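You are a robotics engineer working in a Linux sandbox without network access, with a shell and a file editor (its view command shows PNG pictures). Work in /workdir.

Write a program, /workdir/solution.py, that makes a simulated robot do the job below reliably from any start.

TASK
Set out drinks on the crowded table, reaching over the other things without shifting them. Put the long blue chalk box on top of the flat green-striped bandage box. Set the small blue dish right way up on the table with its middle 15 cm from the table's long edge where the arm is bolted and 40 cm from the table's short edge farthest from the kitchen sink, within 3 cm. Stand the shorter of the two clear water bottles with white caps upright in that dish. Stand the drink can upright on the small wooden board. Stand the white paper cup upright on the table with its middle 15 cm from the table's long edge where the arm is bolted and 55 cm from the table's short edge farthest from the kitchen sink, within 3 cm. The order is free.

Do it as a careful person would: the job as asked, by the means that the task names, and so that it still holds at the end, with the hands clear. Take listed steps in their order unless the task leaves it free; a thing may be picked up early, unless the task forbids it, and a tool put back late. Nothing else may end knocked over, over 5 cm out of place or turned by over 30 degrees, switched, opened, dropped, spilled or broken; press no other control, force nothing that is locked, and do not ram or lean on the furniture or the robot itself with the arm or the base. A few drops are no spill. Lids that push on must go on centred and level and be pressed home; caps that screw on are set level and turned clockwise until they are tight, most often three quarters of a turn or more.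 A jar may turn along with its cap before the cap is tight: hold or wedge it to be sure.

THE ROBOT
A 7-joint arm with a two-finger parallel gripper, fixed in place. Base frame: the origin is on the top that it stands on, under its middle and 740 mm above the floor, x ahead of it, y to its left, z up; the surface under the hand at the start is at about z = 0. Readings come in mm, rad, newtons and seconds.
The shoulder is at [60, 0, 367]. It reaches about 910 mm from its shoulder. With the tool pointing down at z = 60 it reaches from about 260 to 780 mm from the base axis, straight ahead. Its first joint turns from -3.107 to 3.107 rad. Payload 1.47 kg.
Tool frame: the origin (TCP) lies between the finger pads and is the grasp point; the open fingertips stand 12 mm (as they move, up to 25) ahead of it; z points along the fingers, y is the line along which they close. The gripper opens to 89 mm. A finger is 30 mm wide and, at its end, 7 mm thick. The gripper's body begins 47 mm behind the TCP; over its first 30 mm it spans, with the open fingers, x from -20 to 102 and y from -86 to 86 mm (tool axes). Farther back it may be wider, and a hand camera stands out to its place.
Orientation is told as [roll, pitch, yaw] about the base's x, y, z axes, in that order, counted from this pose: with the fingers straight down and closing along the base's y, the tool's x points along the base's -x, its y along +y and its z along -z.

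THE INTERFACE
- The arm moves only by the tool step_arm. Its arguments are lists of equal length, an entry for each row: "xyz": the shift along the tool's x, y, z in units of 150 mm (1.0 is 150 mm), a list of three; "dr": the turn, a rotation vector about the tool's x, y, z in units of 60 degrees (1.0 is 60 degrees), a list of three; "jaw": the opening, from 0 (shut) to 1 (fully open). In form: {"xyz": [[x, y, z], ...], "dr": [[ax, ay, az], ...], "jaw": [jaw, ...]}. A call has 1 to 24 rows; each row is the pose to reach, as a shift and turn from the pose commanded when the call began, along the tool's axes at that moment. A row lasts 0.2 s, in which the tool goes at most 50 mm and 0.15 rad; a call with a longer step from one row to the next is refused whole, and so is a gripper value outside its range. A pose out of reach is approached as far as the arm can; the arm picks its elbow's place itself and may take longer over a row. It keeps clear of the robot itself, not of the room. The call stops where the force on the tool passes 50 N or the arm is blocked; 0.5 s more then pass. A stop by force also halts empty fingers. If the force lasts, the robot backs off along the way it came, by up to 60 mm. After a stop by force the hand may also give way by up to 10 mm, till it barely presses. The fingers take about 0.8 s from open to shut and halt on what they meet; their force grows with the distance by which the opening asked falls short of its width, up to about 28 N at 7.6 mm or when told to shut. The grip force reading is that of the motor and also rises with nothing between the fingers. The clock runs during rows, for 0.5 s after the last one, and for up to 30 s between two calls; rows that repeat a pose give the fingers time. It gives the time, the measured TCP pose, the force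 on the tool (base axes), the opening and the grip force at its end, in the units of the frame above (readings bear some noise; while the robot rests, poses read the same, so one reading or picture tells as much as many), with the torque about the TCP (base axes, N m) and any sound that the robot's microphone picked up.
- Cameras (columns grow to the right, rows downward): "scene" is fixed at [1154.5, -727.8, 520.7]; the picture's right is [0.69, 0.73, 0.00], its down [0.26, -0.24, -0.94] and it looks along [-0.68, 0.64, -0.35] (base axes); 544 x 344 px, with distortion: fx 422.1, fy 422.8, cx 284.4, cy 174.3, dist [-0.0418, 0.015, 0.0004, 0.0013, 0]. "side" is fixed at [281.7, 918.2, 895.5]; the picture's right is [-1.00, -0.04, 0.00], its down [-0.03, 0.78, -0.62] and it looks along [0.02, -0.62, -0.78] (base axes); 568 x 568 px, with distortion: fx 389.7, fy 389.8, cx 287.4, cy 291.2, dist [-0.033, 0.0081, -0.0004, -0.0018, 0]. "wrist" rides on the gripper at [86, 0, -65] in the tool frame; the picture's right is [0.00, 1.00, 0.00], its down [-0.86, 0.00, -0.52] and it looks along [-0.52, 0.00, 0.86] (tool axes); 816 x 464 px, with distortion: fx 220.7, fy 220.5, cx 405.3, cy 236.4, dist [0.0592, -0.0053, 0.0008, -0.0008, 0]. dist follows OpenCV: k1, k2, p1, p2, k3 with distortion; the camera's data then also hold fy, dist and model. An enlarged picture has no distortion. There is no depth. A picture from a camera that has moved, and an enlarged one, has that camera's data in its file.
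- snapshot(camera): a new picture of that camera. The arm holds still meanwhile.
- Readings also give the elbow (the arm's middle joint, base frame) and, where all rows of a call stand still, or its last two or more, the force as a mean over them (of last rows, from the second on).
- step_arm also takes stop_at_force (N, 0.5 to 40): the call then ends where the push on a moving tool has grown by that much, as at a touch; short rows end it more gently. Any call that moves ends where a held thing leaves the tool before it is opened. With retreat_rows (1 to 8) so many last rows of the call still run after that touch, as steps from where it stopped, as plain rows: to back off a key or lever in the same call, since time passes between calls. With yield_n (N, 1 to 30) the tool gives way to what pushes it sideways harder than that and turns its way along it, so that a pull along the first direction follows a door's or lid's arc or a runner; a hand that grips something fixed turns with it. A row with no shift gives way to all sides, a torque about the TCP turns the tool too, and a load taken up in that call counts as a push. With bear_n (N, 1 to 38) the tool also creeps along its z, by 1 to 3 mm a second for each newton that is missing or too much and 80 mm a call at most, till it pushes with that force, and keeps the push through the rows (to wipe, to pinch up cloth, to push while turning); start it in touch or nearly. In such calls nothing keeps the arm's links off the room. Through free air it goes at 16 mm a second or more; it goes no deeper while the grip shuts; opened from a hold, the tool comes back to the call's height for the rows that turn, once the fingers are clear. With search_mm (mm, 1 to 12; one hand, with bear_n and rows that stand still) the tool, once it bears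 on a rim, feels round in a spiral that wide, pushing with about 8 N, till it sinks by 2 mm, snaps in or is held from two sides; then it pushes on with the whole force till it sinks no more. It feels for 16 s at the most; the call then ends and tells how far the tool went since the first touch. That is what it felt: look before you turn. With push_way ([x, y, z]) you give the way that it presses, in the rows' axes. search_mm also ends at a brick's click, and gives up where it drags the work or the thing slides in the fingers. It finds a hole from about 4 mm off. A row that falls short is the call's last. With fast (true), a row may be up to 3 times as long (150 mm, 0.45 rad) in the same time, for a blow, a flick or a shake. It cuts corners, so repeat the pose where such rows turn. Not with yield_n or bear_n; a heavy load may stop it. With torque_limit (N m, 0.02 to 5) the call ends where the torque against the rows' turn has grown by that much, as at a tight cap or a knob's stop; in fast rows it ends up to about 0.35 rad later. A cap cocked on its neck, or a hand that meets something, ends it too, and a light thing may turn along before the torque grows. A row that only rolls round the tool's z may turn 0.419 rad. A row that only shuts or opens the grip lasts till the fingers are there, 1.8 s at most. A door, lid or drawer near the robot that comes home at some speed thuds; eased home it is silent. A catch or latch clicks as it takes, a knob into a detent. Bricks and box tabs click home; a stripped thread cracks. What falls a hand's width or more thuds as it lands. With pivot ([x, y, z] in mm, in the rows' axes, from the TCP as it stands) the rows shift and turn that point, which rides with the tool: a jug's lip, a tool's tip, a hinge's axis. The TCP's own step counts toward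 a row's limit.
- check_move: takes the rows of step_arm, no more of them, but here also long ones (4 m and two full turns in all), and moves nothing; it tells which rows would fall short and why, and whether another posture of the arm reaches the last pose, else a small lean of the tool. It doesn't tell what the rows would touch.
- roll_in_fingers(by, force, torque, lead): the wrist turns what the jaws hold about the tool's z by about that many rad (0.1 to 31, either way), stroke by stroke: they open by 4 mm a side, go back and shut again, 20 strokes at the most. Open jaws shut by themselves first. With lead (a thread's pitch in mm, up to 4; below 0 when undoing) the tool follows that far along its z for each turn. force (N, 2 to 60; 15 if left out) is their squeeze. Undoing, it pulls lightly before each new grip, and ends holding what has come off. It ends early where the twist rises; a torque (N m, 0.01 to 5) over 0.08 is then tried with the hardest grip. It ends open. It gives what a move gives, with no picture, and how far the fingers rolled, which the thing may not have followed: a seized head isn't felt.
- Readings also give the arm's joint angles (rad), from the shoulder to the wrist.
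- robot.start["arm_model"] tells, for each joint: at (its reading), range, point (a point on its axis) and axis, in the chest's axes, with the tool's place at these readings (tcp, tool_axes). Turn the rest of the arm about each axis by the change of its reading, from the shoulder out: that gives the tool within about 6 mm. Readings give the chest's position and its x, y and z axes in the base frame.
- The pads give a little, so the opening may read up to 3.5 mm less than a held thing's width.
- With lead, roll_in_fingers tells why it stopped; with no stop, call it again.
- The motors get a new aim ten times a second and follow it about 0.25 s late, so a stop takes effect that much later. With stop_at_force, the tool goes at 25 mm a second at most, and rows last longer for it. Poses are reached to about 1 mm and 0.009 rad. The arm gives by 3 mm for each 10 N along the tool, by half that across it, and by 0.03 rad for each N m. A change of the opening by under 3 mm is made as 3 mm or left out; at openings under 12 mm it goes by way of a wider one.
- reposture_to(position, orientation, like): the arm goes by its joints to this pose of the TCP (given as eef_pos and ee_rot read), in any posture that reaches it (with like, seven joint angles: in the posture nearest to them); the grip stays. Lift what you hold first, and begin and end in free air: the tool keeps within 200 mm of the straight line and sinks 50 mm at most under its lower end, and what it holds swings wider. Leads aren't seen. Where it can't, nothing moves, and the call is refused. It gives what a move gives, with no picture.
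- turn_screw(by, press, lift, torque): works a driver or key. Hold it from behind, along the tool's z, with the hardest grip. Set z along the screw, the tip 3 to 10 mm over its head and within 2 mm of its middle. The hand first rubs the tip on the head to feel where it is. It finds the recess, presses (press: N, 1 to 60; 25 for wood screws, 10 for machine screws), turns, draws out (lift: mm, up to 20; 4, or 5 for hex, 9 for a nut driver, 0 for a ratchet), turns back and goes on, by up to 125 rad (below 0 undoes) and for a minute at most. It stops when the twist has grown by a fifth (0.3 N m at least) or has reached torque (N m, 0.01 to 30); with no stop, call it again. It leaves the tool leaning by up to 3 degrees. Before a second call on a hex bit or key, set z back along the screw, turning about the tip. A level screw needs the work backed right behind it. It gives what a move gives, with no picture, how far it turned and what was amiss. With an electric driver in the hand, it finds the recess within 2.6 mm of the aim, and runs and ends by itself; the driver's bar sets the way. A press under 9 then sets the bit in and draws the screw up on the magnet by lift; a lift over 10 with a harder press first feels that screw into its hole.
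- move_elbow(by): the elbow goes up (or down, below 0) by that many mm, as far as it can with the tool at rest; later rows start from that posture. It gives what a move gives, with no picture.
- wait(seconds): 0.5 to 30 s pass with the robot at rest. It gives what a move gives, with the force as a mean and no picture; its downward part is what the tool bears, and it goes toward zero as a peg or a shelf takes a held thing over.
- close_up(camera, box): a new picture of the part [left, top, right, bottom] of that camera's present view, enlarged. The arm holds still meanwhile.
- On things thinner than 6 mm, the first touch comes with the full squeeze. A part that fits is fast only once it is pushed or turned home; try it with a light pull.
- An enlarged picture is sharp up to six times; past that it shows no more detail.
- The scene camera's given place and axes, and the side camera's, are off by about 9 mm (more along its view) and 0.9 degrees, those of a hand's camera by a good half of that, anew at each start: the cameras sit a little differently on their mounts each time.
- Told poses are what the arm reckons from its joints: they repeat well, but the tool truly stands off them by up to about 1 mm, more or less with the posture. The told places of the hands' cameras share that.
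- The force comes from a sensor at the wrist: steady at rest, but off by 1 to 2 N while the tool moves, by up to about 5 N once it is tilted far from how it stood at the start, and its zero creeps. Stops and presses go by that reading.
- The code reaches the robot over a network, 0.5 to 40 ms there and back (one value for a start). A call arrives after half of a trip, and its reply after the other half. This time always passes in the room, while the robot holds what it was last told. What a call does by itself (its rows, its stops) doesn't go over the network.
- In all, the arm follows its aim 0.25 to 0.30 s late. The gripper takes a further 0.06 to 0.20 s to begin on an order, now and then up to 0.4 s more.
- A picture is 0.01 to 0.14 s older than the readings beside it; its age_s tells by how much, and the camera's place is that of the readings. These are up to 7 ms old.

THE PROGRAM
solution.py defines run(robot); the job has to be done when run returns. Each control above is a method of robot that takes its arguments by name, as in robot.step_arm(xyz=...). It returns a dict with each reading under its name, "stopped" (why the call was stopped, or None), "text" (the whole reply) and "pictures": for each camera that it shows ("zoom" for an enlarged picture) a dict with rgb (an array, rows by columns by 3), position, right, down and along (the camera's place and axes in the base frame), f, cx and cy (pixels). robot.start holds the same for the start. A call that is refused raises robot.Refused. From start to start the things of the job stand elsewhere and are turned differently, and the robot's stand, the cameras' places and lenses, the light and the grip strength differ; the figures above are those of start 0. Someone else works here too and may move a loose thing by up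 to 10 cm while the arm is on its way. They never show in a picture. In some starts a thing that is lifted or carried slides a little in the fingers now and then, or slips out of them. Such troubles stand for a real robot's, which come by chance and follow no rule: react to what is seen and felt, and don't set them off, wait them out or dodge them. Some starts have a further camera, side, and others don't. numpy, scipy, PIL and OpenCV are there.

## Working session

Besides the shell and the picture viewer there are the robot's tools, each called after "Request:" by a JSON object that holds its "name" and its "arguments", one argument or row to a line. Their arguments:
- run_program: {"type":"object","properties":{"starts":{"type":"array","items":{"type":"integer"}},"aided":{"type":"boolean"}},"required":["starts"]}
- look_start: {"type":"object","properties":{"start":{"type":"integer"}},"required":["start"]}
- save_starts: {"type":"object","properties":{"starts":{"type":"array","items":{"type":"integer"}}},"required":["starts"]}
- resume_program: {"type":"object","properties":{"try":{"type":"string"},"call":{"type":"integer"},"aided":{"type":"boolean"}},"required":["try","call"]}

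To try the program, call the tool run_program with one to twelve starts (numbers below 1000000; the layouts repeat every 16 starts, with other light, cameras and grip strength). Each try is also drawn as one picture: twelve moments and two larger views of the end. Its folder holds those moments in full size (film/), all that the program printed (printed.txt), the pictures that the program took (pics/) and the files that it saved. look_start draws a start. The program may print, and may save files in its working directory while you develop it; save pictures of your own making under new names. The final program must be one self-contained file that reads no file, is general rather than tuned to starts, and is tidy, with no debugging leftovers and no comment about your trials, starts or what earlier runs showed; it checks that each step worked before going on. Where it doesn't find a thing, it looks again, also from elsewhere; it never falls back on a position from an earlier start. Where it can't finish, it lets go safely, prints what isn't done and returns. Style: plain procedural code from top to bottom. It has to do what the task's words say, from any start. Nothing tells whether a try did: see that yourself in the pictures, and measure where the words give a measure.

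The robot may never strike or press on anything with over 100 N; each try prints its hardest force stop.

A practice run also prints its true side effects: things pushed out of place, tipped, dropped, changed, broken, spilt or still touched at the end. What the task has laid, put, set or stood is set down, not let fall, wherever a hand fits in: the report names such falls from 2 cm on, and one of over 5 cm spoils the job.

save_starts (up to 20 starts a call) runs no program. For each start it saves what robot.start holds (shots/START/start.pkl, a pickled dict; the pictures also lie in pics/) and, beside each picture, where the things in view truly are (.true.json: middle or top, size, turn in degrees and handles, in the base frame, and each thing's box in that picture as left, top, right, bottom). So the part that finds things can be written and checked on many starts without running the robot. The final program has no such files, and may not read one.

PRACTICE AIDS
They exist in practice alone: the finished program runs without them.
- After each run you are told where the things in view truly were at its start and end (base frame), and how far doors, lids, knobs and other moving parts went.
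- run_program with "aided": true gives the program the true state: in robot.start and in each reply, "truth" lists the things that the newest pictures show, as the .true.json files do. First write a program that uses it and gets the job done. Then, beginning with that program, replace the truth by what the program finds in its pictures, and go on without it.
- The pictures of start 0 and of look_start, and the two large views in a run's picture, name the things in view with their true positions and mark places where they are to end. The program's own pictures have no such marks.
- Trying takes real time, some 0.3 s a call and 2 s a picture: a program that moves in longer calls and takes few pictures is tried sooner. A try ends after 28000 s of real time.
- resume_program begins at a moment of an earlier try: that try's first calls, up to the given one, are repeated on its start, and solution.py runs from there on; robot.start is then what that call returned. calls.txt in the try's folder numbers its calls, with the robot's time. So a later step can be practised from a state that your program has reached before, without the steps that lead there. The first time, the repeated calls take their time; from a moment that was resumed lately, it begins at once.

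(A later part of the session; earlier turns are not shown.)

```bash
    clear = pick(cv2.erode(view.clear, np.ones((21, 21))), pixels)
    finder = cv2.SIFT_create(1500, contrastThreshold=0.02, enable_precise_upscale=True)
    marks, descriptors = finder.detectAndCompute(grey, clear)
    places = np.reshape([(1.3 * mark.pt[1] - 450, 1.3 * mark.pt[0] - 450, 0) for mark in marks], (-1, 3))
    return to_frame(view.eye, middle + places), descriptors


def find_mount(views):
    """The error of the hand camera's told pose, from making the rays to common marks meet."""
    marks, pairs = [landmarks(view) for view in views], []
    for a, b in combinations(range(len(views)), 2):
        if min(len(marks[a][0]), len(marks[b][0])) > 4:
            pairs += [(a, b, *marks[a][0][best.queryIdx], *marks[b][0][best.trainIdx])
                      for best, second in cv2.BFMatcher().knnMatch(marks[a][1], marks[b][1], k=2)
                      if best.distance < 0.7 * second.distance]
    pairs, told = np.reshape(pairs, (-1, 8)), np.array([view.told_eye for view in views])

    def mount(error):
        return nudged(np.eye(4), [error * [1, 1, 1, 0.2, 0.2, 0.2]])[0]

    def gaps(error, rows):
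        first, second = (told @ mount(error))[rows[:, :2].astype(int).T]
        across = np.cross(np.einsum("nij,nj->ni", first[:, :3, :3], rows[:, 2:5]),
                          np.einsum("nij,nj->ni", second[:, :3, :3], rows[:, 5:]))
        return np.einsum("ni,ni->n", (first - second)[:, :3, 3], across) / norm(across, axis=1)

    error = np.zeros(6)
    for limit, scale in ((25, 3), (4, 1), (2, 0.5)):
        rows = pairs[np.abs(gaps(error, pairs)) < limit]
        error = least_squares(lambda x: np.r_[gaps(x, rows), x / 10], error, loss="cauchy", f_scale=scale).x
    return mount(error)


def find_table_colour(views):
    """The commonest bright, yellowish colour."""
    colours = np.vstack([log_colours(view.rgb)[::3, ::3].reshape(-1, 3) for view in views])
    colours = colours[(colours[:, 2] > np.median(colours[:, 2])) & (colours[:, 1] < -0.15)]
    counts, reds, blues = np.histogram2d(colours[:, 0], colours[:, 1], 70, [(-0.35, 0.35), (-0.85, -0.15)])
    red, blue = np.unravel_index(ndimage.gaussian_filter(counts, 2).argmax(), counts.shape)
    return np.median(colours[norm(colours[:, :2] - [reds[red], blues[blue]], axis=1) < 0.06], axis=0)


def find_table(views):
    """The table's frame, or None. Its origin is the corner of the arm's long edge and the far short edge.

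    Seen from the arm's edge, the sink is beyond the table's right end, so the far end is the left one.
    The x axis points out over that end, and the y axis out over the arm's edge.
    """
    points = []
    for view in views:
        top, floor = (cv2.morphologyEx(np.uint8(paint > 110) * view.clear, cv2.MORPH_OPEN, np.ones((5, 5)))
                      for paint in view.paints[:2])
        border = cv2.dilate(top, np.ones((7, 7))) & cv2.dilate(floor, np.ones((7, 7)))
        points.append(onto_level(view, np.argwhere(border)[:, ::-1], 0))
    points = np.vstack(points)

    def edge(yaw, nearest, farthest):
        offsets = points @ heading(yaw)
        counts = ndimage.gaussian_filter1d(1.0 * np.histogram(offsets, np.arange(nearest, farthest))[0], 3)
        offset = nearest + counts.argmax() + 0.5
        return counts.max(), offset, points[np.abs(offsets - offset) < 6]

    def strength(yaw):
        return edge(yaw, 300, 1200)[0] * edge(yaw + 90, 20, 280)[0]

    yaw = max(range(360), key=strength)
    yaw = max(yaw + np.arange(-1, 1, 0.1), key=strength)
    (_, end, on_end), (_, side, on_side) = edge(yaw, 300, 1200), edge(yaw + 90, 20, 280)
    table = pose(end * heading(yaw) + side * heading(yaw + 90), turn("z", yaw))
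    seen = [np.histogram(to_frame(table, on)[:, axis], 20, (-200, 0))[0] for on, axis in ((on_side, 0), (on_end, 1))]
    return table if np.count_nonzero(seen, axis=1).min() > 12 else None


def smoothed(cost):
    """Semi-global matching: each cell's cost of each height, with that of steps from its neighbours."""
    total = np.zeros_like(cost)
    for quarter in range(4):
        rows, out = np.rot90(cost, quarter), np.rot90(total, quarter)
        run = np.zeros_like(rows[0])
        for k, row in enumerate(rows):
            run = row + np.minimum(np.minimum(run, ndimage.minimum_filter1d(run, 3) + 0.06), 0.5)
            run -= run.min(axis=1, keepdims=True)
            out[k] += run
    return total


CELL = 4.0
MAP = lattice(np.arange(-1100, 200, CELL), np.arange(-920, 160, CELL), [0])[:, :, 0]    # in the table's frame


def find_heights(views, table):
    """For each cell of the map, the height at which the views agree and show no table or floor behind it."""
    levels, images, cost = np.arange(0, 160, 5), [], []
    backdrops = [view.paints[:2].max(axis=0) for view in views]
    for view in views:
        image = cv2.GaussianBlur(view.colours, (0, 0), 1.0)
        detail = image[..., 2] - cv2.GaussianBlur(image[..., 2], (0, 0), 5)
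        images.append(np.dstack([image, detail]) * np.float32([14, 10, 2, 9]))
    for level in levels:
        points = np.float32(to_base(table, MAP + level * UP))
        looks, weights, empty = [], [], 0
        for view, image, backdrop in zip(views, images, backdrops):
            pixels, sight = project(view, points), np.float32(view.eye[:3, 3]) - points
            looks.append(pick(image, pixels))
            weights.append(pick(view.clear, pixels) * (sight[..., 2] / norm(sight, axis=2)) ** 3)
            empty = empty + weights[-1] * pick(backdrop, pixels) / 255
        total, count = 0.006, 0.01
        for a, b in combinations(range(len(views)), 2):
            gap, weight = np.square(looks[a] - looks[b]) @ np.ones(4, np.float32), weights[a] * weights[b]
            total, count = total + weight * gap / (1 + gap), count + weight
        empty, raised = empty / (sum(weights) + 0.01), min(level / 15, 1)
        if level == 0:
            covered = np.clip(1 - 3 * empty, 0, 1) * (sum(weights) > 0.3)
        cost.append(total / count + raised * (0.5 + level / 150) * empty + 0.15 * (1 - raised) * covered
                    + 0.0012 * np.abs(level - 55 * covered))
    return ndimage.median_filter(levels[smoothed(np.dstack(cost)).argmin(axis=2)], 5).astype(np.float32)


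def map_cells(table, points):
    cells = np.rint((to_frame(table, points) - MAP[0, 0])[..., :2] / CELL).astype(np.int32)
    return np.clip(cells, 0, np.int32(MAP.shape[:2]) - 1)


def widened(heights, by):
    return cv2.dilate(heights, cv2.getStructuringElement(cv2.MORPH_ELLIPSE, (2 * round(by / CELL) + 1,) * 2))


def footprint(table, points, margin=0):
    """The cells of the map under a body."""
    outline = cv2.convexHull(map_cells(table, points)[:, ::-1].copy())
    return widened(cv2.fillConvexPoly(np.zeros(MAP.shape[:2], np.uint8), outline, 1), margin) > 0


def body(name, at):
    return to_base(at, SHAPES[name].hull)


def foot(name, at):
    return body(name, at)[:, 2].min()


def top(name, at):
    return body(name, at)[:, 2].max()


def clutter_heights(job, views):
    """The heights of all but the known things, which are drawn in where they are at the time."""
    heights = find_heights(views, job.table)
    for name, at in job.things.items():
        under = footprint(job.table, body(name, at), 12)
        heights[under] = np.minimum(heights[under], max(foot(name, at), 0))
    base_plate = lattice((-135, 135), (-215, 215), [0]).reshape(-1, 3)
    heights[footprint(job.table, base_plate, 40)] = 0
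    heights[footprint(job.table, base_plate)] = 100
    return heights


def skyline(job, without):
    """The heights of all that is on the table, except for the named things."""
    heights = job.clutter.copy()
    for name, at in job.things.items():
        if name not in without:
            under = footprint(job.table, body(name, at))
            heights[under] = np.maximum(heights[under], top(name, at))
    return heights


def depth_in(job, heights, poses, points):
    """How deep a body's points reach into the heights, at each of its poses; below 0 it is clear."""
    placed = points @ poses[:, :3, :3].transpose(0, 2, 1) + poses[:, None, :3, 3]
    cells = map_cells(job.table, placed)
    return (heights[..., cells[..., 0], cells[..., 1]] - placed[..., 2]).max(axis=-1)


E
cat > src/f_plan.py <<'E'
# ---------------------------------------------------------------- choosing grips and places

def arm_pose(radius, bearing, height, pitch, roll):
    """A tool pose in the arm's plane: the fingers lean outward by pitch; at no roll the camera is outermost."""
    return pose(SHOULDER * [1, 1, 0] + radius * heading(bearing) + height * UP,
                turn("ZYZ", bearing, -pitch, roll + 180) @ DOWN)


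def arm_terms(tools):
    """Radius, bearing, height, pitch and roll of tool poses, and their lean out of the arm's plane."""
    radius, bearing = polar(tools[..., :3, 3])
    swung = Rotation.from_rotvec(np.multiply.outer(-bearing, UP), degrees=True)
    pitch, side, roll = (swung * Rotation.from_matrix(tools[..., :3, :3] * [1, -1, -1])).as_euler("YXZ", True).T
    return np.array([radius, bearing, tools[..., 2, 3], -pitch, roll]), side


def wrist_place(radius, height, pitch):
    """Where the wrist joint is from the shoulder: outward and upward."""
    sin, cos = np.sin(np.radians(pitch)), np.cos(np.radians(pitch))
    return radius - 246.8 * sin - 76 * cos, height + 246.8 * cos - 76 * sin - SHOULDER[2]


def posture(radius, bearing, height, pitch, roll):
    """Joint angles with the elbow up and the whole arm in one upright plane."""
    upper, fore = 297.7, 351.2
    out, up = wrist_place(radius, height, pitch)
    bend = np.arccos(np.clip((out ** 2 + up ** 2 - upper ** 2 - fore ** 2) / (2 * upper * fore), -1, 1))
    shoulder = np.arctan2(out, up) - np.arctan2(fore * np.sin(bend), upper + fore * np.cos(bend)) - 0.177
    elbow = bend + 0.4
    return [np.radians(bearing), shoulder, 0, elbow, 0, np.radians(180 - pitch) - shoulder - elbow, np.radians(-roll)]


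TRAVEL_HEIGHT = 255                 # of the TCP, for an empty hand to pass over everything
MARGINS = {0: 20, 8: 4, 16: 1.5, 28: 0.7}     # cost of coming within so many mm of something


def strain(tools):
    """A cost of the arm's posture for each tool pose; infinite where it can't go down to it from above."""
    (radius, _, height, pitch, roll), side = arm_terms(tools)
    out, up = wrist_place(radius, height, pitch)
    far = np.hypot(out, np.maximum(np.abs(up), np.abs(up + TRAVEL_HEIGHT - height))) + side ** 2 / 40
    cost = ((pitch - 12) / 40) ** 2 + (side / 14) ** 2 + (roll / 190) ** 2 + np.maximum(far - 615, 0) / 15
    cost += np.maximum(190 - out, 0) / 30
    low_over_base = (out < 220) & (up < -170)
    return np.where((far > 643) | (out < 150) | low_over_base | (np.abs(side) > 21) | (np.abs(roll) > 160)
                    | (np.abs(pitch) > 62), np.inf, cost)


def hazards(job, without):
    heights = skyline(job, without)
    return np.array([widened(heights + np.minimum(heights / 3, margin), margin) for margin in MARGINS])


def crowding(job, layers, poses, points):
    """A cost, for each pose, of a body's coming near other things."""
    return list(MARGINS.values()) @ np.clip(depth_in(job, layers, poses, points) / 15, 0, 1)


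def grip(point, axes, back, width, opening, shut=0, cost=0.0):
    """A way to hold a thing: the tool's pose in the thing's frame, the width held and the openings to ask for."""
    return SimpleNamespace(tool=pose(point - back * (axes @ DOWN)[:, 2], axes @ DOWN), width=width,
                           opening=opening, shut=shut, cost=cost)


def grips(name):
    if name == DISH:
        return [grip(13 * UP - 46 * heading(spin), turn("ZYZ", spin, -17, roll), 7, 7, 30)
                for spin, roll in product(range(0, 360, 15), (-90, 90))]
    found = []
    if name == CHALK:
        for face, lean, flip, along in product(range(4), range(-42, 43, 6), (0, 180), (0, -20, 20)):
            width, half_height = (36, 13) if face % 2 else (26, 18)
            depth = (half_height - 4 - 15 * abs(np.sin(np.radians(lean)))) / np.cos(np.radians(lean))
            found += [grip(np.array([along, 0, 0]), turn("XYZ", 90 * face, lean, flip), 24.5 - depth, width,
                           width + spare, cost=abs(along) / 20 + (lean / 50) ** 2 + 12 / spare) for spare in (14, 28)]
        return found
    for spin, lean, flip in product(range(0, 360, 15), range(0, 181, 6), (0, 180)):
        axes = turn("ZYZ", spin, -lean, flip)
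        if name == CAN:
            found.append(grip(np.interp(lean, (60, 120), (24, -24)) * UP, axes, 0, 53, 80))
        elif name == CUP:
            found.append(grip(22 * UP, axes, 0, 69, 89, 66) if lean < 105 else grip(-12 * UP, axes, 0, 63, 89, 59))
        elif lean <= 48:
            found.append(grip(56 * UP, axes, 6, 30, 58))
        if name == BOTTLE and lean >= 42:
            found.append(grip(np.interp(lean, (50, 130), (20, -26)) * UP, axes, 0, 49, 72, cost=1.0))
    return found


def facing_arm(name, at):
    """The same pose; a round thing is spun so that its x axis points outward, or upward if it lies."""
    if not SHAPES[name].is_round:
        return at
    way = heading(polar(at[:3, 3])[1]) if abs(at[2, 2]) > 0.7 else UP
    return at @ pose(0, turn("z", yaw_of(way @ at[:3, :3])))


def spins(name, at):
    """The poses that look the same as this one."""
    if SHAPES[name].is_round:
        return [facing_arm(name, at) @ pose(0, turn("z", spin)) for spin in range(0, 360, 15)]
    return [at @ pose(0, turn("ZX", flip, roll)) for flip, roll in product((0, 180), repeat=2)]


def resting(name, place, axes=np.eye(3)):
    """The pose of a thing that rests on a place."""
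    return pose(place - foot(name, pose(0, axes)) * UP, axes)


def goal_place(job, name):
    """The middle of the spot that a thing is to stand on."""
    if name in FROM_EDGES:
        return to_base(job.table, -np.r_[FROM_EDGES[name], 0])
    base = STANDS_ON[name]
    return to_base(job.things[base], (-9 if base == DISH else SHAPES[base].size[2] / 2) * UP)


def goals(job, name):
    """Poses that do the job for a thing, each with a cost for being off the ideal."""
    place = goal_place(job, name)
    if name == CHALK:
        return [(abs(yaw) / 15, resting(name, place, job.things[BANDAGES][:3, :3] @ turn("ZX", yaw, roll)))
                for yaw, roll in product((0, -8, 8, -20, 20), (0, 90))]
    if name == CAN:
        return [(abs(along) / 40, resting(name, place + along * job.things[BOARD][:3, 0])) for along in (0, -40, 40)]
    offsets = product((9, 17), range(0, 360, 45)) if name in FROM_EDGES else []
    return [(off / 16, resting(name, place + off * heading(way))) for off, way in [(0, 0), *offsets]]


def parking(job, name, lying):
    """Poses on the bare table, out of the way, from which a thing can be taken anew."""
    poses = []
    for x, y in product(range(-620, -100, 70), (-110, -180, -300)):
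        place = to_base(job.table, (x, y, 0))
        if all(norm(place - goal_place(job, other)) > 115 for other in FROM_EDGES if other != name):
            radius, bearing = polar(place)
            axes = turn("ZY", bearing, (-79 if name == CUP else -90) if lying else 0)
            poses += [(abs(radius - 510) / 50, resting(name, place, axes @ turn("x", roll)))
                      for roll in ((0, 90) if name == CHALK else [0])]
    return poses


def with_spins(job, name, layers, targets):
    """Costs and poses of all spins of the targets, with the cost of the thing's being crowded there."""
    costs, poses = [], []
    for cost, at in targets:
        cost += crowding(job, layers, shifted(at, 16 * UP)[None], SHAPES[name].hull)[0]
        poses += spins(name, at)
        costs += [cost] * (len(poses) - len(costs))
    return np.array(costs), np.array(poses)


def best_target(job, layers, hold, costs, poses):
    """The least cost, and its pose, for setting down a thing that is held in this grip."""
    costs = costs + strain(poses @ hold.tool)
    near = np.argsort(costs)[:min(60, np.isfinite(costs).sum() + 1)]
    costs = costs[near] + crowding(job, layers, poses[near] @ hold.tool, hand_points(hold.opening))
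    return costs.min(), poses[near[costs.argmin()]]


def plan(job, name, targets):
    """The cheapest way to take a thing to one of the targets: its cost, the grip and the tool's pose to take it."""
    at, layers = facing_arm(name, job.things[name]), hazards(job, [name])
    costs, poses = with_spins(job, name, hazards(job, [name, STANDS_ON.get(name)]), targets)
    holds = [hold for hold in grips(name) if (at @ hold.tool)[2, 2] < -0.45]
    for hold in holds:
        tips = to_base(at @ hold.tool, hand_points(hold.width))[:, 2].min()
        hold.tool = shifted(hold.tool, max(foot(name, at) + 3 - tips, 0) * at[2, :3])
    tools = np.reshape([at @ hold.tool for hold in holds], (-1, 4, 4))
    if not holds:
        return np.inf, None, None
    taking = strain(tools) + [hold.cost for hold in holds]
    for k in np.flatnonzero(np.isfinite(taking)):
        taking[k] += crowding(job, layers, tools[k:k + 1], hand_points(holds[k].opening))[0]
        taking[k] += sum(4 * max(1 - angle(tools[k], tried) / 40, 0) for tried in job.failed_grips
                         if distance(tools[k], tried) < 25)
    best = np.inf, None, None
    for k in np.argsort(taking):
        if taking[k] >= best[0]:
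            break
        cost = taking[k] + best_target(job, layers, holds[k], costs, poses)[0]
        if cost < best[0]:
            best = cost, holds[k], tools[k]
    return best


E
cat > src/g_move.py <<'E'
# ---------------------------------------------------------------- moving the arm

def measured_pose(reading):
    return pose(reading["eef_pos"], Rotation.from_euler("xyz", reading["ee_rot"]).as_matrix() @ DOWN)


def arrived(job, reading, target):
    """Note the outcome of a move, and tell whether it went all the way."""
    job.reading = reading
    there = not reading["stopped"] and distance(measured_pose(reading), target) < 5
    job.tool = target if there else measured_pose(reading)
    return there


def follow(job, poses, **options):
    for first in range(0, len(poses), 24):
        part = poses[first:first + 24]
        rows = inv(job.tool) @ part
        reading = job.robot.step_arm(xyz=(rows[:, :3, 3] / 150).tolist(),
                                     dr=(Rotation.from_matrix(rows[:, :3, :3]).as_rotvec(degrees=True) / 60).tolist(),
                                     jaw=[job.opening / 89] * len(part), **options)
        if not arrived(job, reading, part[-1]):
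            return False
    return True


def straight(start, end, step):
    count = int(max(distance(start, end) / step, angle(start, end) / 4)) + 1
    return [between(start, end, k / count) for k in range(1, count + 1)]


def go_straight(job, target, step=20.0, **options):
    return follow(job, straight(job.tool, target, step), **options)


def set_jaws(job, opening):
    job.opening = opening
    follow(job, [job.tool] * 2)


def swing(job, terms):
    """Go by the joints to a pose in the arm's plane, in legs short enough not to sag."""
    start, terms = arm_terms(job.tool)[0], np.array(terms, float)
    count = int(np.abs((terms - start) / [220, 60, 300, 45, 200]).max()) + 1
    for leg in np.linspace(start, terms, count + 1)[1:]:
        target = arm_pose(*leg)
        try:
            there = arrived(job, job.robot.reposture_to(
                position=target[:3, 3].tolist(), like=np.array(posture(*leg)).tolist(),
                orientation=Rotation.from_matrix(target[:3, :3] @ DOWN).as_euler("xyz").tolist()), target)
        except job.robot.Refused:
            rows = [arm_pose(*row) for row in np.linspace(arm_terms(job.tool)[0], leg, 48)]
            there = go_straight(job, rows[0]) and follow(job, rows)
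        if not there:
            return False
    return True


def rise(job):
    if job.tool[2, 3] < TRAVEL_HEIGHT - 10:
        go_straight(job, shifted(job.tool, (TRAVEL_HEIGHT - job.tool[2, 3]) * UP), 25)


def way_out(tool):
    """The steepest way for open fingers to leave what is between them."""
    way = UP - tool[2, 1] * tool[:3, 1]
    return way / norm(way)


def let_go(job, opening):
    set_jaws(job, opening)
    go_straight(job, shifted(job.tool, 45 * way_out(job.tool)), 10)
    rise(job)


# ---------------------------------------------------------------- looking

WIDE = [82, 0, 734, 367]
# Radius, bearing from the table's length, height, pitch and roll; the varied turns show the camera's mount.
SURVEY = [(340, -5, 330, 15, 40), (300, -50, 330, 5, 0), (420, -78, 340, 25, -60), (620, -58, 340, 20, 0),
          (560, -42, 340, 0, 130), (750, -30, 320, 33, 0), (730, -12, 320, 30, -30), (600, -8, 330, 20, 70),
          (450, -28, 340, 35, 0)]


def take_picture(job, box):
    job.reading = job.robot.wait(seconds=0.5)
    shot = job.robot.close_up(camera="wrist", box=box)["pictures"]["zoom"]
    axes = Rotation.from_matrix(np.c_[shot["right"], shot["down"], shot["along"]]).as_matrix()
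    rgb = np.asarray(shot["rgb"], np.uint8)
    return SimpleNamespace(rgb=rgb, told_eye=pose(shot["position"], axes), focal=np.float32(shot["f"]),
                           middle=np.float32([shot["cx"], shot["cy"]]), tool=measured_pose(job.reading),
                           opening=job.reading["gripper_width"], clear=np.pad(np.ones_like(rgb[3:-3, 3:-3, 0]), 3))


def look_at(job, place, half_width):
    """A view of a place from where the hand is."""
    lens = job.robot.start["pictures"]["wrist"]
    eye = pose(lens["position"], np.c_[lens["right"], lens["down"], lens["along"]])
    local = to_frame(job.tool @ inv(measured_pose(job.robot.start)) @ eye, place)
    size, scale = np.array(np.shape(lens["rgb"])[1::-1]), lens["f"] / max(local[2], 40)
    half = size * min(half_width * scale / size[1], 0.5)
    middle = np.clip(local[:2] * scale + [lens["cx"], lens["cy"]], half, size - half)
    box = np.r_[middle - half, middle + half].astype(int).tolist()
    return developed(take_picture(job, box), job.mount, job.table_colour)


def look_round(job, place):
    """Three views of a place, from different sides."""
    radius, bearing = polar(place)
    views = []
    rise(job)
    for outward, sideways in ((-50, -80), (-50, 80), (-160 if radius > 330 else 110, 0)):
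        out = np.clip(radius + outward, 260, 740)
        pitch = np.interp(out, (260, 360, 650, 740), (0, 15, 15, 24))
        swing(job, (out, bearing + np.degrees(sideways / (out + 60)), TRAVEL_HEIGHT, pitch, 0))
        views.append(look_at(job, place, 150))
    return views


def survey(job):
    """Plain pictures of the whole part of the table that the job is in."""
    pictures = []
    rise(job)
    for terms in SURVEY:
        swing(job, np.add(terms, (0, yaw_of(job.table[:3, 0]), 0, 0, 0)))
        pictures.append(take_picture(job, WIDE))
    return pictures


def uncovered(job, name, views):
    """The views without the parts where other known things stand on this one and hide it."""
    covers = {DISH: [CHALK, BOTTLE], BANDAGES: [CHALK], BOARD: [CHALK, DISH, CAN]}.get(name, [])
    return [hiding(view, [body(other, job.things[other]) for other in covers if other in job.things])
            for view in views]


def is_lookalike(job, name, score, at):
    """Whether a fit is to something else, which looked like this already while the thing was elsewhere."""
    if name not in job.first_poses or distance(at, job.first_poses[name]) < 45:
        return False
    before = fit(name, at, best_views(job.first_views, at[:3, 3], 5), 2 * SLIDE, [2, 2, 1, 1, 1])[0]
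    return before > 0.7 * score


def find(job, name, views, middle, reach):
    """Search the views for a thing near a place; note its pose and tell whether it is there."""
    def on_table(places):
        return np.all(np.abs(to_frame(job.table, places)[:, :2] + [520, 390]) < [560, 420], axis=1)

    for score, at in search(name, uncovered(job, name, views), middle, reach, name in job.upset, on_table):
        if score > SHAPES[name].least_score and not is_lookalike(job, name, score, at):
            job.things[name] = at
            return True
    return False


def find_anywhere(job, name, views):
    return find(job, name, views, to_base(job.table, (-450, -390, 0)), 620)


def locate(job, name):
    """Measure a thing's pose from close by, searching the whole table if it isn't where it was."""
    for _ in range(4):
        if name not in job.things:
            views = [developed(picture, job.mount, job.table_colour) for picture in survey(job)]
            if not find_anywhere(job, name, views):
                return False
        before = job.things.pop(name)
        views = look_round(job, before[:3, 3])
        if not find(job, name, views, before[:3, 3], 140) and name not in job.upset:
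            job.upset.add(name)
            find(job, name, views, before[:3, 3], 140)
        if name in job.things and distance(job.things[name], before) < 60:
            return True
    return False


def still_there(job, name, held=None):
    """Whether a picture from where the hand is shows a thing at its known pose."""
    at = job.things[name]
    views = uncovered(job, name, [look_at(job, at[:3, 3], 130)])
    score, seen = fit(name, at, views, 2 * SLIDE[:2], [3, 3, 2, 2, 1.5, 1.5])
    return score > 0.65 * SHAPES[name].least_score and distance(seen, at) < 5


def take_stock(job):
    """Find the table, the camera's mount, the things and the clutter; tell whether the table was found."""
    pictures = []
    for bearings in ((-15, 30, 75), (120, 50, -60), (-105, -40, 5)):
        for bearing in sorted(bearings, reverse=bool(polar(job.tool[:3, 3])[1] > 30)):
            swing(job, (420, bearing, 420, 31, 0))
            pictures.append(take_picture(job, [0, 0, 816, 464]))
        job.table_colour = find_table_colour(pictures)
        job.table = find_table([developed(picture, job.mount, job.table_colour) for picture in pictures])
        if job.table is not None:
            break
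    else:
        return False
    pictures += survey(job)
    job.mount = find_mount([developed(picture, job.mount, job.table_colour) for picture in pictures])
    views = [developed(picture, job.mount, job.table_colour) for picture in pictures]
    table = find_table(views)
    job.table = job.table if table is None else table
    for name in SHAPES:
        find_anywhere(job, name, views)
    job.first_views, job.first_poses = views, dict(job.things)
    job.clutter = clutter_heights(job, views)
    return True


E
cat > src/h_job.py <<'E'
# ---------------------------------------------------------------- moving a thing

def holding(job, hold):
    least = hold.shut + 0.8 if hold.shut else max(hold.width - 14, 1.5)
    return least < job.reading["gripper_width"] < hold.width + 10


def take(job, name, hold, tool):
    """Go down over a thing and grip it; tell whether it is held."""
    terms = arm_terms(shifted(tool, 65 * way_out(tool)))[0]
    terms[2] = TRAVEL_HEIGHT
    swing(job, terms)
    job.opening = hold.opening
    if go_straight(job, shifted(tool, 65 * way_out(tool))) and still_there(job, name):
        if not go_straight(job, tool, 4, stop_at_force=3):
            job.failed_grips.append(tool)
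        elif still_there(job, name):
            set_jaws(job, hold.shut)
            if holding(job, hold):
                return True
            job.failed_grips.append(tool)
    let_go(job, hold.opening)
    return False


def check_grip(job, name, hold):
    """See whether a held thing has slid down or swung in the fingers, and correct the grip's pose."""
    at = job.tool @ inv(hold.tool)
    views = [look_at(job, at[:3, 3], 130)]
    drops, swings = np.arange(0, 33, 2), np.array([0, -2, 2, -4, 4, -6, 6, -9, 9, -12, 12, -16, 16])
    poses = [[shifted(job.tool @ pose(0, turn("y", by)) @ inv(hold.tool), -drop * UP) for by in swings]
             for drop in drops]
    scores = np.array([match(name, row, views, 2) for row in poses])
    scores *= 1 - np.minimum(drops[:, None] / 100, 0.1) - np.minimum(np.abs(swings) / 50, 0.12)
    drop, by = np.unravel_index(scores.argmax(), scores.shape)
    job.things[name] = poses[drop][by]
    hold.tool = inv(job.things[name]) @ job.tool


def carry(job, name, hold, target):
    """Take a held thing to above a target pose, as high as what lies between calls for."""
    start, end = arm_terms(job.tool)[0], arm_terms(shifted(target @ hold.tool, 35 * UP))[0]
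    legs = int(max(distance(job.tool, target) / 110, abs(end[4] - start[4]) / 50)) + 1
    route = np.linspace(start, end, 8 * legs + 1)
    heights = widened(skyline(job, [name]), 16)
    heights[heights > 25] = np.maximum(heights[heights > 25], 60)
    points = np.vstack([body(name, inv(hold.tool)), hand_points(hold.width)])
    need = route[:, 2] + depth_in(job, heights, np.array([arm_pose(*terms) for terms in route]), points) + 28
    need[0], need[-1] = max(need[0], start[2]), max(need[-1], end[2])
    need = np.minimum(np.maximum.accumulate(need), np.maximum.accumulate(need[::-1])[::-1])
    route[:, 2] = ndimage.maximum_filter1d(need, 17)
    if not go_straight(job, shifted(job.tool, (route[0, 2] - start[2]) * UP), 6) or not holding(job, hold):
        return False
    before = hold.tool
    check_grip(job, name, hold)
    route[:, 2] += max(foot(name, job.tool @ inv(before)) - foot(name, job.things[name]), 0)
    return all(swing(job, terms) and holding(job, hold) for terms in route[::8])


def follow_base(job, name, hold):
    """Look from both sides of a held thing for what it is to stand on, which may have been moved."""
    base, views = STANDS_ON[name], []
    place = job.things[base][:3, 3]
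    above = job.tool @ inv(hold.tool)
    for sideways in (90, 30):
        if not carry(job, name, hold, shifted(above, sideways * heading(polar(place)[1] + 90))):
            return
        views.append(hiding(look_at(job, place, 170), [body(name, job.tool @ inv(hold.tool))]))
    job.things.pop(name)
    find(job, base, views, place, 130)


def set_down(job, tool):
    """Lower the hand to about this pose, till what it holds is borne; tell whether it is."""
    go_straight(job, shifted(tool, max(job.tool[2, 3] - tool[2, 3], 10) * UP))
    hanging = job.robot.wait(seconds=0.5)["contact_force"][2]
    for _ in range(6):
        near = shifted(tool, min(8, job.tool[2, 3] - tool[2, 3]) * UP)
        follow(job, straight(job.tool, near, 3) + straight(near, shifted(near, -22 * UP), 1.5), stop_at_force=2)
        job.reading = job.robot.wait(seconds=0.5)
        if abs(job.tool[2, 3] - tool[2, 3]) < 6 or job.reading["contact_force"][2] > hanging + 0.7:
            return True
    return False


def deliver(job, name, hold, targets):
    """Carry a held thing to the best of the poses that targets() gives, and set it down."""
    base = STANDS_ON.get(name)
    for last in (False, False, True):
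        costs, poses = with_spins(job, name, hazards(job, [name, base]), targets())
        target = best_target(job, hazards(job, [name]), hold, costs, poses)[1]
        there = carry(job, name, hold, target)
        if not holding(job, hold):
            return False
        check_grip(job, name, hold)
        on_base = base in job.things and norm((target - job.things[base])[:2, 3]) < 50
        if last or (there and (not on_base or still_there(job, base))):
            return set_down(job, target @ hold.tool)
        if there:
            follow_base(job, name, hold)


def move(job, name, aside=False):
    """Take a thing to its place, or to the bare table if it is in the way or needs a new grip first."""
    choices = [(0, lambda: goals(job, name)), (8, lambda: parking(job, name, False))][aside:]
    if SHAPES[name].is_round and name != DISH and tilt_of(job.things[name]) > 45:
        choices.append((16, lambda: parking(job, name, True)))
    best = np.inf, None, None, None
    for detour, targets in choices:
        if detour < best[0]:
            cost, hold, tool = plan(job, name, targets())
            if cost + detour < best[0]:
                best = cost + detour, hold, tool, targets
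    _, hold, tool, targets = best
    if hold is None or not take(job, name, hold, tool):
        return
    if not deliver(job, name, hold, targets):
        job.upset.add(name)
    job.things[name] = job.tool @ inv(hold.tool)
    let_go(job, hold.opening)


# ---------------------------------------------------------------- the job

def in_place(job, name):
    if name not in job.things or STANDS_ON.get(name, name) not in job.things:
        return False
    at, place = job.things[name], goal_place(job, name)
    off = at[:3, 3] - place
    if name in (CHALK, CAN):
        near = np.all(np.abs(off @ job.things[STANDS_ON[name]][:3, :2]) < ((22, 15) if name == CHALK else (70, 30)))
    else:
        near = norm(off[:2]) < (14 if name == BOTTLE else 24)
    level = np.abs(at[2, 1:3]).max() > np.cos(np.radians(8)) if name == CHALK else tilt_of(at) < 5
    return bool(near and level and abs(foot(name, at) - place[2]) < 10)


def in_the_way(job, name):
    """A thing of the job that lies on this one, or stands where this one is to go."""
    at, goal = job.things[name], goals(job, name)[0][1]
    for other in ORDER:
        if other in job.things and other not in (name, STANDS_ON.get(name)):
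            under = footprint(job.table, body(other, job.things[other]))
            if (under & footprint(job.table, body(name, goal), 8)).any():
                return other
            if (under & footprint(job.table, body(name, at))).sum() > 8 and job.things[other][2, 3] > at[2, 3]:
                return other
    return None


def work_on(job, name):
    """Make one attempt at a thing, and look at what came of it."""
    if name in STANDS_ON and not locate(job, STANDS_ON[name]):
        return
    if not locate(job, name) or in_place(job, name):
        return
    other = in_the_way(job, name)
    if other is None:
        move(job, name)
    elif locate(job, other) and in_the_way(job, name) == other:
        move(job, other, aside=True)
    locate(job, other or name)


def do_job(job):
    attempts = dict.fromkeys(ORDER, 0)
    for _ in range(3):
        for name in ORDER:
            while not in_place(job, name) and attempts[name] < 7:
                work_on(job, name)
                attempts[name] += 1 if name in job.things else 4
        for name in (BOTTLE, DISH, CUP, CAN, BOARD, CHALK, BANDAGES):
            locate(job, name)
        if all(in_place(job, name) or attempts[name] >= 7 for name in ORDER):
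            return


def run(robot):
    job = SimpleNamespace(robot=robot, reading=robot.start, tool=measured_pose(robot.start), opening=89,
                          mount=np.eye(4), things={}, first_poses={}, upset=set(), failed_grips=[])
    if not take_stock(job):
        print("Nothing is done: the table's edges were not found.")
        return
    do_job(job)
    for name in ORDER:
        print(f"The {name} is in its place." if in_place(job, name) else f"Not done: the {name} is not in its place.")
E
cat > dev/harness.py <<'E'


# ======== development harness (not part of the final program) ========
import pickle as _pk, time as _tm, traceback as _tb
_TN={CHALK:'blue chalk box',BANDAGES:'bandage box',BOARD:'small wooden board',DISH:'blue dish',CAN:'drink can',CUP:'paper cup',BOTTLE:'small water bottle'}
_H=SimpleNamespace(n=0,pics=0,T={},calls=[],f=None,clock=0,depth=0,job=None)
def _log(*a):
    _H.f.write(f'{_H.n:3d} p{_H.pics:<3d}{_H.clock:4.0f}s '+' '.join(str(x) for x in a)+'\n');_H.f.flush()
def _r(x,k=0): return str(np.round(np.asarray(x,float),k).tolist() if k else np.rint(x).astype(int).tolist()).replace(' ','')
def _err(name,at):
    t=_H.T.get(_TN.get(name))
    return f"{_r(at[:3,3])} t{tilt_of(at):.0f}"+(f" err{_r(at[:3,3]-t['centre'],1)} T{t['tilt']}" if t else '')
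class _Proxy:
    def __init__(s,robot): s.robot=robot;s.start=robot.start;s.Refused=robot.Refused
    def __getattr__(s,name):
        def call(**kw):
            _H.n+=1
            try: r=getattr(s.robot,name)(**kw)
            except s.robot.Refused as e:
                _log('REFUSED',name,str(e)[:150]);_H.calls.append((name,kw,None));raise
            _H.clock=r.get('clock',_H.clock);_H.pics+=name=='close_up'
            _H.calls.append((name,kw,{k:v for k,v in r.items() if k not in('pictures','text')}))
            for t in r.get('truth') or []:
                o=_H.T.get(t['name']);_H.T[t['name']]=t
                if o and 'centre' in t and 'size' in t and norm(np.subtract(t['centre'],o['centre']))>3 and t['name']!=getattr(_H,'held',None): _log('   moved:',t['name'],_r(np.subtract(t['centre'],o['centre'])),'tilt',t.get('tilt'))
            if r.get('stopped'): _log('   stopped:',r['stopped'][:36],_r(r['eef_pos']),'F',_r(r['contact_force'],1),'w',r['gripper_width'])
            return r
        return call
def _wrap(fn,show):
    g=globals()[fn]
    def w(*a,**k):
        out=g(*a,**k);s=show(out,*a,**k)
        if s: _log(fn,s)
        return out
    globals()[fn]=w
_last={}
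_wrap('fit',lambda o,*a,**k:_last.update(fit=o,start=a[1]))
def _others(o): return [e for e in o if distance(e[1],o[0][1])>15 or e[1][:3,2]@o[0][1][:3,2]<.9][:1]
_wrap('search',lambda o,name,v,m,reach,fallen,al:f"{name} r{reach}{' fallen' if fallen else ''} "+(f"{o[0][0]:.2f} {_err(name,o[0][1])}"+''.join(f" | {s:.2f} d{distance(a,o[0][1]):.0f}" for s,a in _others(o)) if o else 'none'))
_wrap('is_lookalike',lambda o,job,name,s,at:o and f'{name} {s:.2f} was {_last["fit"][0]:.2f}')
_wrap('find',lambda o,job,name,*a:not o and name+' NOT FOUND')
_wrap('find_mount',lambda o,v:_r(o[:3,3],1))
_wrap('find_table_colour',lambda o,v:_r(o,2))
_wrap('find_table',lambda o,v:'None' if o is None else f'{_r(o[:3,3],1)} {yaw_of(o[:3,0]):.1f}')
_wrap('plan',lambda o,job,name,t:f'{name} cost {o[0]:.1f} '+(f'{_r(np.r_[arm_terms(o[2])])} w{o[1].width}/{o[1].opening}' if o[1] else ''))
_wrap('still_there',lambda o,job,name,*a:f'{name} {o or "FALSE"} {_last["fit"][0]:.2f} d{distance(_last["fit"][1],_last["start"]):.1f}')
def _took(o,job,name,*a):
    _H.held=_TN[name] if o else None
    return f'{name} {o or "FALSE"} w{job.reading["gripper_width"]} ff{job.reading["finger_force"]} q{_r(job.reading["joint angles"],1)}'
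_wrap('take',_took)
def _cg(job,name,hold,_g=check_grip):
    a=job.tool@inv(hold.tool);_g(job,name,hold);b=job.tool@inv(hold.tool)
    _log('check_grip',f'd{distance(a,b):.0f} a{angle(a,b):.0f}',_err(name,b),'w',job.reading['gripper_width'],'ff',job.reading['finger_force'])
check_grip=_cg
_wrap('carry',lambda o,*a,**k:not o and 'FALSE')
_wrap('arrived',lambda o,job,r,t:not o and not r['stopped'] and f'SHORT {_r(measured_pose(r)[:3,3]-t[:3,3])} q{_r(r["joint angles"],1)}')
_wrap('set_down',lambda o,job,*a:f'{o or "FALSE"} {_r(np.r_[arm_terms(job.tool)])} dz{job.tool[2,3]-a[-1][2,3]:.1f} F{_r(job.reading["contact_force"],1)} q{_r(job.reading["joint angles"],1)}')
_wrap('let_go',lambda o,*a:setattr(_H,'held',None))
_wrap('in_the_way',lambda o,job,name:o and f'{name}: {o}')
_wrap('work_on',lambda o,job,name:f'{name} -> {in_place(job,name)}')
_wrap('clutter_heights',lambda o,job,v:np.save('clutter.npy',o.astype(np.uint8)))
_run=run
def run(robot):
    _H.f=open('log.txt','w');t0=_tm.process_time()
    try: _run(_Proxy(robot))
    except Exception:
        _log(_tb.format_exc());print(_tb.format_exc()[-700:])
    finally:
        _log('cpu',round(_tm.process_time()-t0));_pk.dump((robot.start,_H.calls),open('calls.pkl','wb'))
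E
cat > dev/build.sh <<'E'
cd /workdir; cat src/*.py "$@" > solution.py; python -c "import solution" && wc -l solution.py
E
python - <<'E'
s=open('/workdir/dev/lib.py').read()
s=s.replace("carried(","to_base(").replace("    for v in V: develop(v,ref)\n    return V","""    for v in V: v.told_eye=v.eye;v.clear=np.pad(np.ones_like(v.rgb[3:-3,3:-3,0]),3)
    global REF;REF=ref
    return [developed(v,np.eye(4),ref) for v in V]""")
s+='''
def showmap(H,k=2): return cv2.resize(cv2.applyColorMap(np.clip(H.T[::-1]*1.25,0,255).astype(np.uint8),cv2.COLORMAP_TURBO),None,fx=k,fy=k,interpolation=0)
'''
open('/workdir/dev/lib.py','w').write(s)
E
sh dev/build.sh dev/harness.py
cat > tmp/t4.py <<'E'
exec(open('/workdir/dev/lib.py').read())
out=[]
for run in [RUNS[k] for k in (0,1,3,4)]:
    V=views_of(run,['table','survey']);T=V[0].T;st=T['bare table strip'];tb=pose(st['top'],turn('z',st['yaw']))@pose([630,120,0])
    t=time.time();tab=find_table(V[:3]);t1=time.time()-t;tab2=find_table(V)
    print(run,(find_table_colour(V[:3])-REF).round(2),(tab-tb)[:2,3].round(1),angle(tab,tb).round(1),(tab2-tb)[:2,3].round(1),angle(tab2,tb).round(1),round(t1,1),find_mount(V)[:3,3].round(1))
    job=SimpleNamespace(table=tab2,things={},first_poses={},upset=set(),failed_grips=[])
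    for n in SHAPES:
        t=time.time();R=search(n,uncovered(job,n,V),to_base(tab2,(-450,-390,0)),620,False,lambda p:np.all(np.abs(to_frame(job.table, p)[:, :2] + [520, 390]) < [560, 420], axis=1))
        job.things[n]=R[0][1]
        print(f'  {n[:12]:12s}',round(time.time()-t,1),[round(float(s),2) for s,a in R],to_frame(tab2,R[0][1][:3,3]).round(),round(tilt_of(R[0][1])))
    job.clutter=clutter_heights(job,V);out.append(showmap(skyline(job,[])))
    for n in ORDER:
        t=time.time();c,h,tool=plan(job,n,goals(job,n))
        c2,g=best_target(job,hazards(job,[n]),h,*with_spins(job,n,hazards(job,[n,STANDS_ON.get(n)]),goals(job,n)))
        print(f'  {n[:12]:12s}',round(time.time()-t,1),in_the_way(job,n),round(c-c2,1),np.r_[arm_terms(tool)].round().astype(int),round(c2,1),np.r_[arm_terms(g@h.tool)].round().astype(int),h.opening,(g[:3,3]-goal_place(job,n)).round())
        job.things[n]=g
    print([in_place(job,n) for n in ORDER])
mont(out,2,'/workdir/tmp/a.png')
E
python tmp/t4.py
```

```text
1229 solution.py
009_start1 [ 0.   -0.   -0.05] [ 4.4 14.6] 0.3 [ 2.6 11. ] 0.1 0.1 [-0.8 -2.8  0.5]
  chalk box    2.8 [0.55, 0.55, 0.55, 0.54, 0.54] [-339. -353.   44.] 16
  drink can    2.7 [0.46, 0.46, 0.46, 0.46, 0.46] [-514. -267.   53.] 0
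  paper cup    2.0 [0.63, 0.63, 0.63, 0.63, 0.62] [-367. -752.   83.] 0
  short water  1.9 [0.64, 0.64, 0.64, 0.64, 0.64] [ -32. -440.   65.] 0
  tall water b 1.9 [0.56, 0.56, 0.56, 0.56, 0.56] [ -45. -566.  101.] 0
  blue dish    1.8 [0.79, 0.79, 0.79, 0.78, 0.78] [-249. -345.   25.] 0
  bandage box  1.9 [0.75, 0.75, 0.75, 0.75, 0.75] [ -92. -343.   32.] 0
  wooden board 1.8 [0.54, 0.54, 0.54, 0.51, 0.43] [-311. -350.    2.] 0
  chalk box    0.1 None 1.2 [462  21  55  21  20   7] 1.4 [697  31  72   6   2   0] 54 [ 0.  0. 18.]
  blue dish    0.1 None 0.2 [499  26  44  17  90   0] 0.5 [327  52  33  14  57  -9] 30 [ 0.  0. 13.]
  drink can    0.1 None 0.1 [272  24  77   0   0   0] 0.1 [492  23  84   0   0   0] 80 [ 0.  0. 53.]
  paper cup    0.3 None 0.8 [ 709  -11  105   10 -151    6] 1.1 [224  48  57 -10 -29   6] 89 [ 9.  0. 35.]
  short water  0.1 None 0.7 [782  25 127  23 -14  -6] 0.1 [365  48 128  24   0   0] 58 [ 0.  0. 63.]
[True, True, True, True, True]
009_start2 [ 0.01 -0.01  0.04] [-1.1 12.3] 0.0 [-0.9 10.4] 0.1 0.1 [0.1 0.6 0.2]
  chalk box    2.5 [0.54, 0.54, 0.54, 0.4, 0.36] [-338. -352.   43.] 16
  drink can    2.3 [0.47, 0.47, 0.47, 0.47, 0.24] [-452. -252.   52.] 0
  paper cup    1.9 [0.63, 0.63, 0.63, 0.63, 0.62] [-364. -751.   80.] 0
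  short water  1.7 [0.68, 0.68, 0.68, 0.68, 0.68] [ -30. -438.   64.] 0
  tall water b 1.9 [0.58, 0.58, 0.57, 0.57, 0.57] [ -42. -565.   98.] 0
  blue dish    1.6 [0.83, 0.83, 0.82, 0.82, 0.82] [-248. -343.   24.] 0
  bandage box  2.0 [0.78, 0.78, 0.78, 0.78, 0.78] [ -90. -341.   30.] 0
  wooden board 2.2 [0.59, 0.57, 0.57, 0.55, 0.47] [-309. -348.    1.] 0
  chalk box    0.1 None 2.1 [504  24  55  32  16  10] 1.4 [741  32  73  18   1   0] 54 [ 0.  0. 18.]
  blue dish    0.1 None 0.2 [545  28  44  17  90   0] 0.3 [369  50  33  16  74  -5] 30 [ 0.  0. 13.]
  drink can    0.1 None 0.0 [373  32  76  12   0   0] 0.0 [537  26  84  12   0   0] 80 [ 0.  0. 53.]
  paper cup    0.2 None 0.0 [736  -7 102  18   0   0] 1.5 [266  49  57 -16 151   9] 89 [ 0.  0. 35.]
  short water  0.1 None 0.6 [826  26 124  42   0   0] 0.6 [412  48 127  42   0   0] 58 [ 0.  0. 63.]
[True, True, True, True, True]
009_start8 [ 0.    0.   -0.04] [8.4 8.9] 0.4 [6.9 6.7] 0.2 0.1 [0.2 0.6 0.6]
  chalk box    2.5 [0.57, 0.56, 0.56, 0.56, 0.56] [-338. -354.   43.] 15
  drink can    2.2 [0.49, 0.48, 0.48, 0.48, 0.23] [-591. -304.   53.] 0
  paper cup    1.8 [0.65, 0.65, 0.65, 0.65, 0.65] [-363. -754.   80.] 0
  short water  1.8 [0.66, 0.66, 0.66, 0.66, 0.66] [ -30. -439.   63.] 0
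  tall water b 1.9 [0.55, 0.55, 0.55, 0.55, 0.55] [ -42. -566.  100.] 0
  blue dish    1.5 [0.79, 0.79, 0.79, 0.78, 0.78] [-248. -345.   24.] 0
  bandage box  1.6 [0.72, 0.72, 0.72, 0.72, 0.72] [ -90. -342.   31.] 0
  wooden board 1.9 [0.53, 0.53, 0.53, 0.53, 0.41] [-309. -350.    3.] 0
  chalk box    0.1 None 1.3 [463 -29  54  19  26   9] 1.4 [689 -18  71   6   6   1] 54 [ 0.  0. 18.]
  blue dish    0.1 None 0.2 [495 -24  44  17 -90   0] 0.8 [395  -4  33 -17  90   0] 30 [ 0.  0. 13.]
  drink can    0.1 None 0.4 [234 -48  77  -6  15  -2] 0.2 [490 -27  85  -6   0   0] 80 [ 0.  0. 53.]
  paper cup    0.2 None 0.0 [733 -59 102  18   0   0] 1.5 [198  -6  57 -16 151   9] 89 [ 0.  0. 35.]
  short water  0.1 None 0.1 [778 -24 125  24   0   0] 0.6 [345  -4 128  24   0   0] 58 [ 0.  0. 63.]
[True, True, True, True, True]
009_start9 [ 0.19  0.15 -0.64] [-11.1   8.7] 0.1 [-7.9  6.3] 0.1 0.1 [ 0.4  2.1 -0.1]
  chalk box    2.5 [0.5, 0.5, 0.49, 0.41, 0.28] [-337. -352.   43.] 15
  drink can    2.3 [0.42, 0.42, 0.42, 0.41, 0.24] [-625. -368.   51.] 0
  paper cup    2.0 [0.58, 0.58, 0.58, 0.58, 0.57] [-363. -751.   80.] 0
  short water  2.2 [0.67, 0.67, 0.67, 0.67, 0.67] [ -29. -438.   63.] 0
  tall water b 1.9 [0.53, 0.53, 0.53, 0.53, 0.53] [ -42. -563.   98.] 0
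  blue dish    1.5 [0.8, 0.8, 0.8, 0.8, 0.8] [-247. -342.   23.] 0
  bandage box  1.6 [0.76, 0.76, 0.76, 0.76, 0.76] [ -90. -341.   29.] 0
  wooden board 2.1 [0.54, 0.54, 0.54, 0.44, 0.44] [-308. -347.    3.] 0
  chalk box    0.1 None 1.1 [492  71  55  26  16   8] 1.3 [731  78  70  12   0   0] 54 [ 0.  0. 18.]
  blue dish    0.1 None 0.2 [533  75  43  17  90   0] 0.2 [360  95  33  17  90   0] 30 [ 0.  0. 13.]
  drink can    0.1 None 0.2 [257  45  75  -6   0   0] 0.2 [524  72  85  -6   0   0] 80 [ 0.  0. 53.]
  paper cup    0.4 None 0.8 [717  38 102  10 151  -6] 3.6 [276  98  57 -12   0   0] 89 [ 0. 17. 35.]
  short water  0.1 None 0.4 [813  72 123  36   0   0] 0.4 [405  95 128  36   0   0] 58 [ 0.  0. 63.]
[True, True, True, True, True]
```

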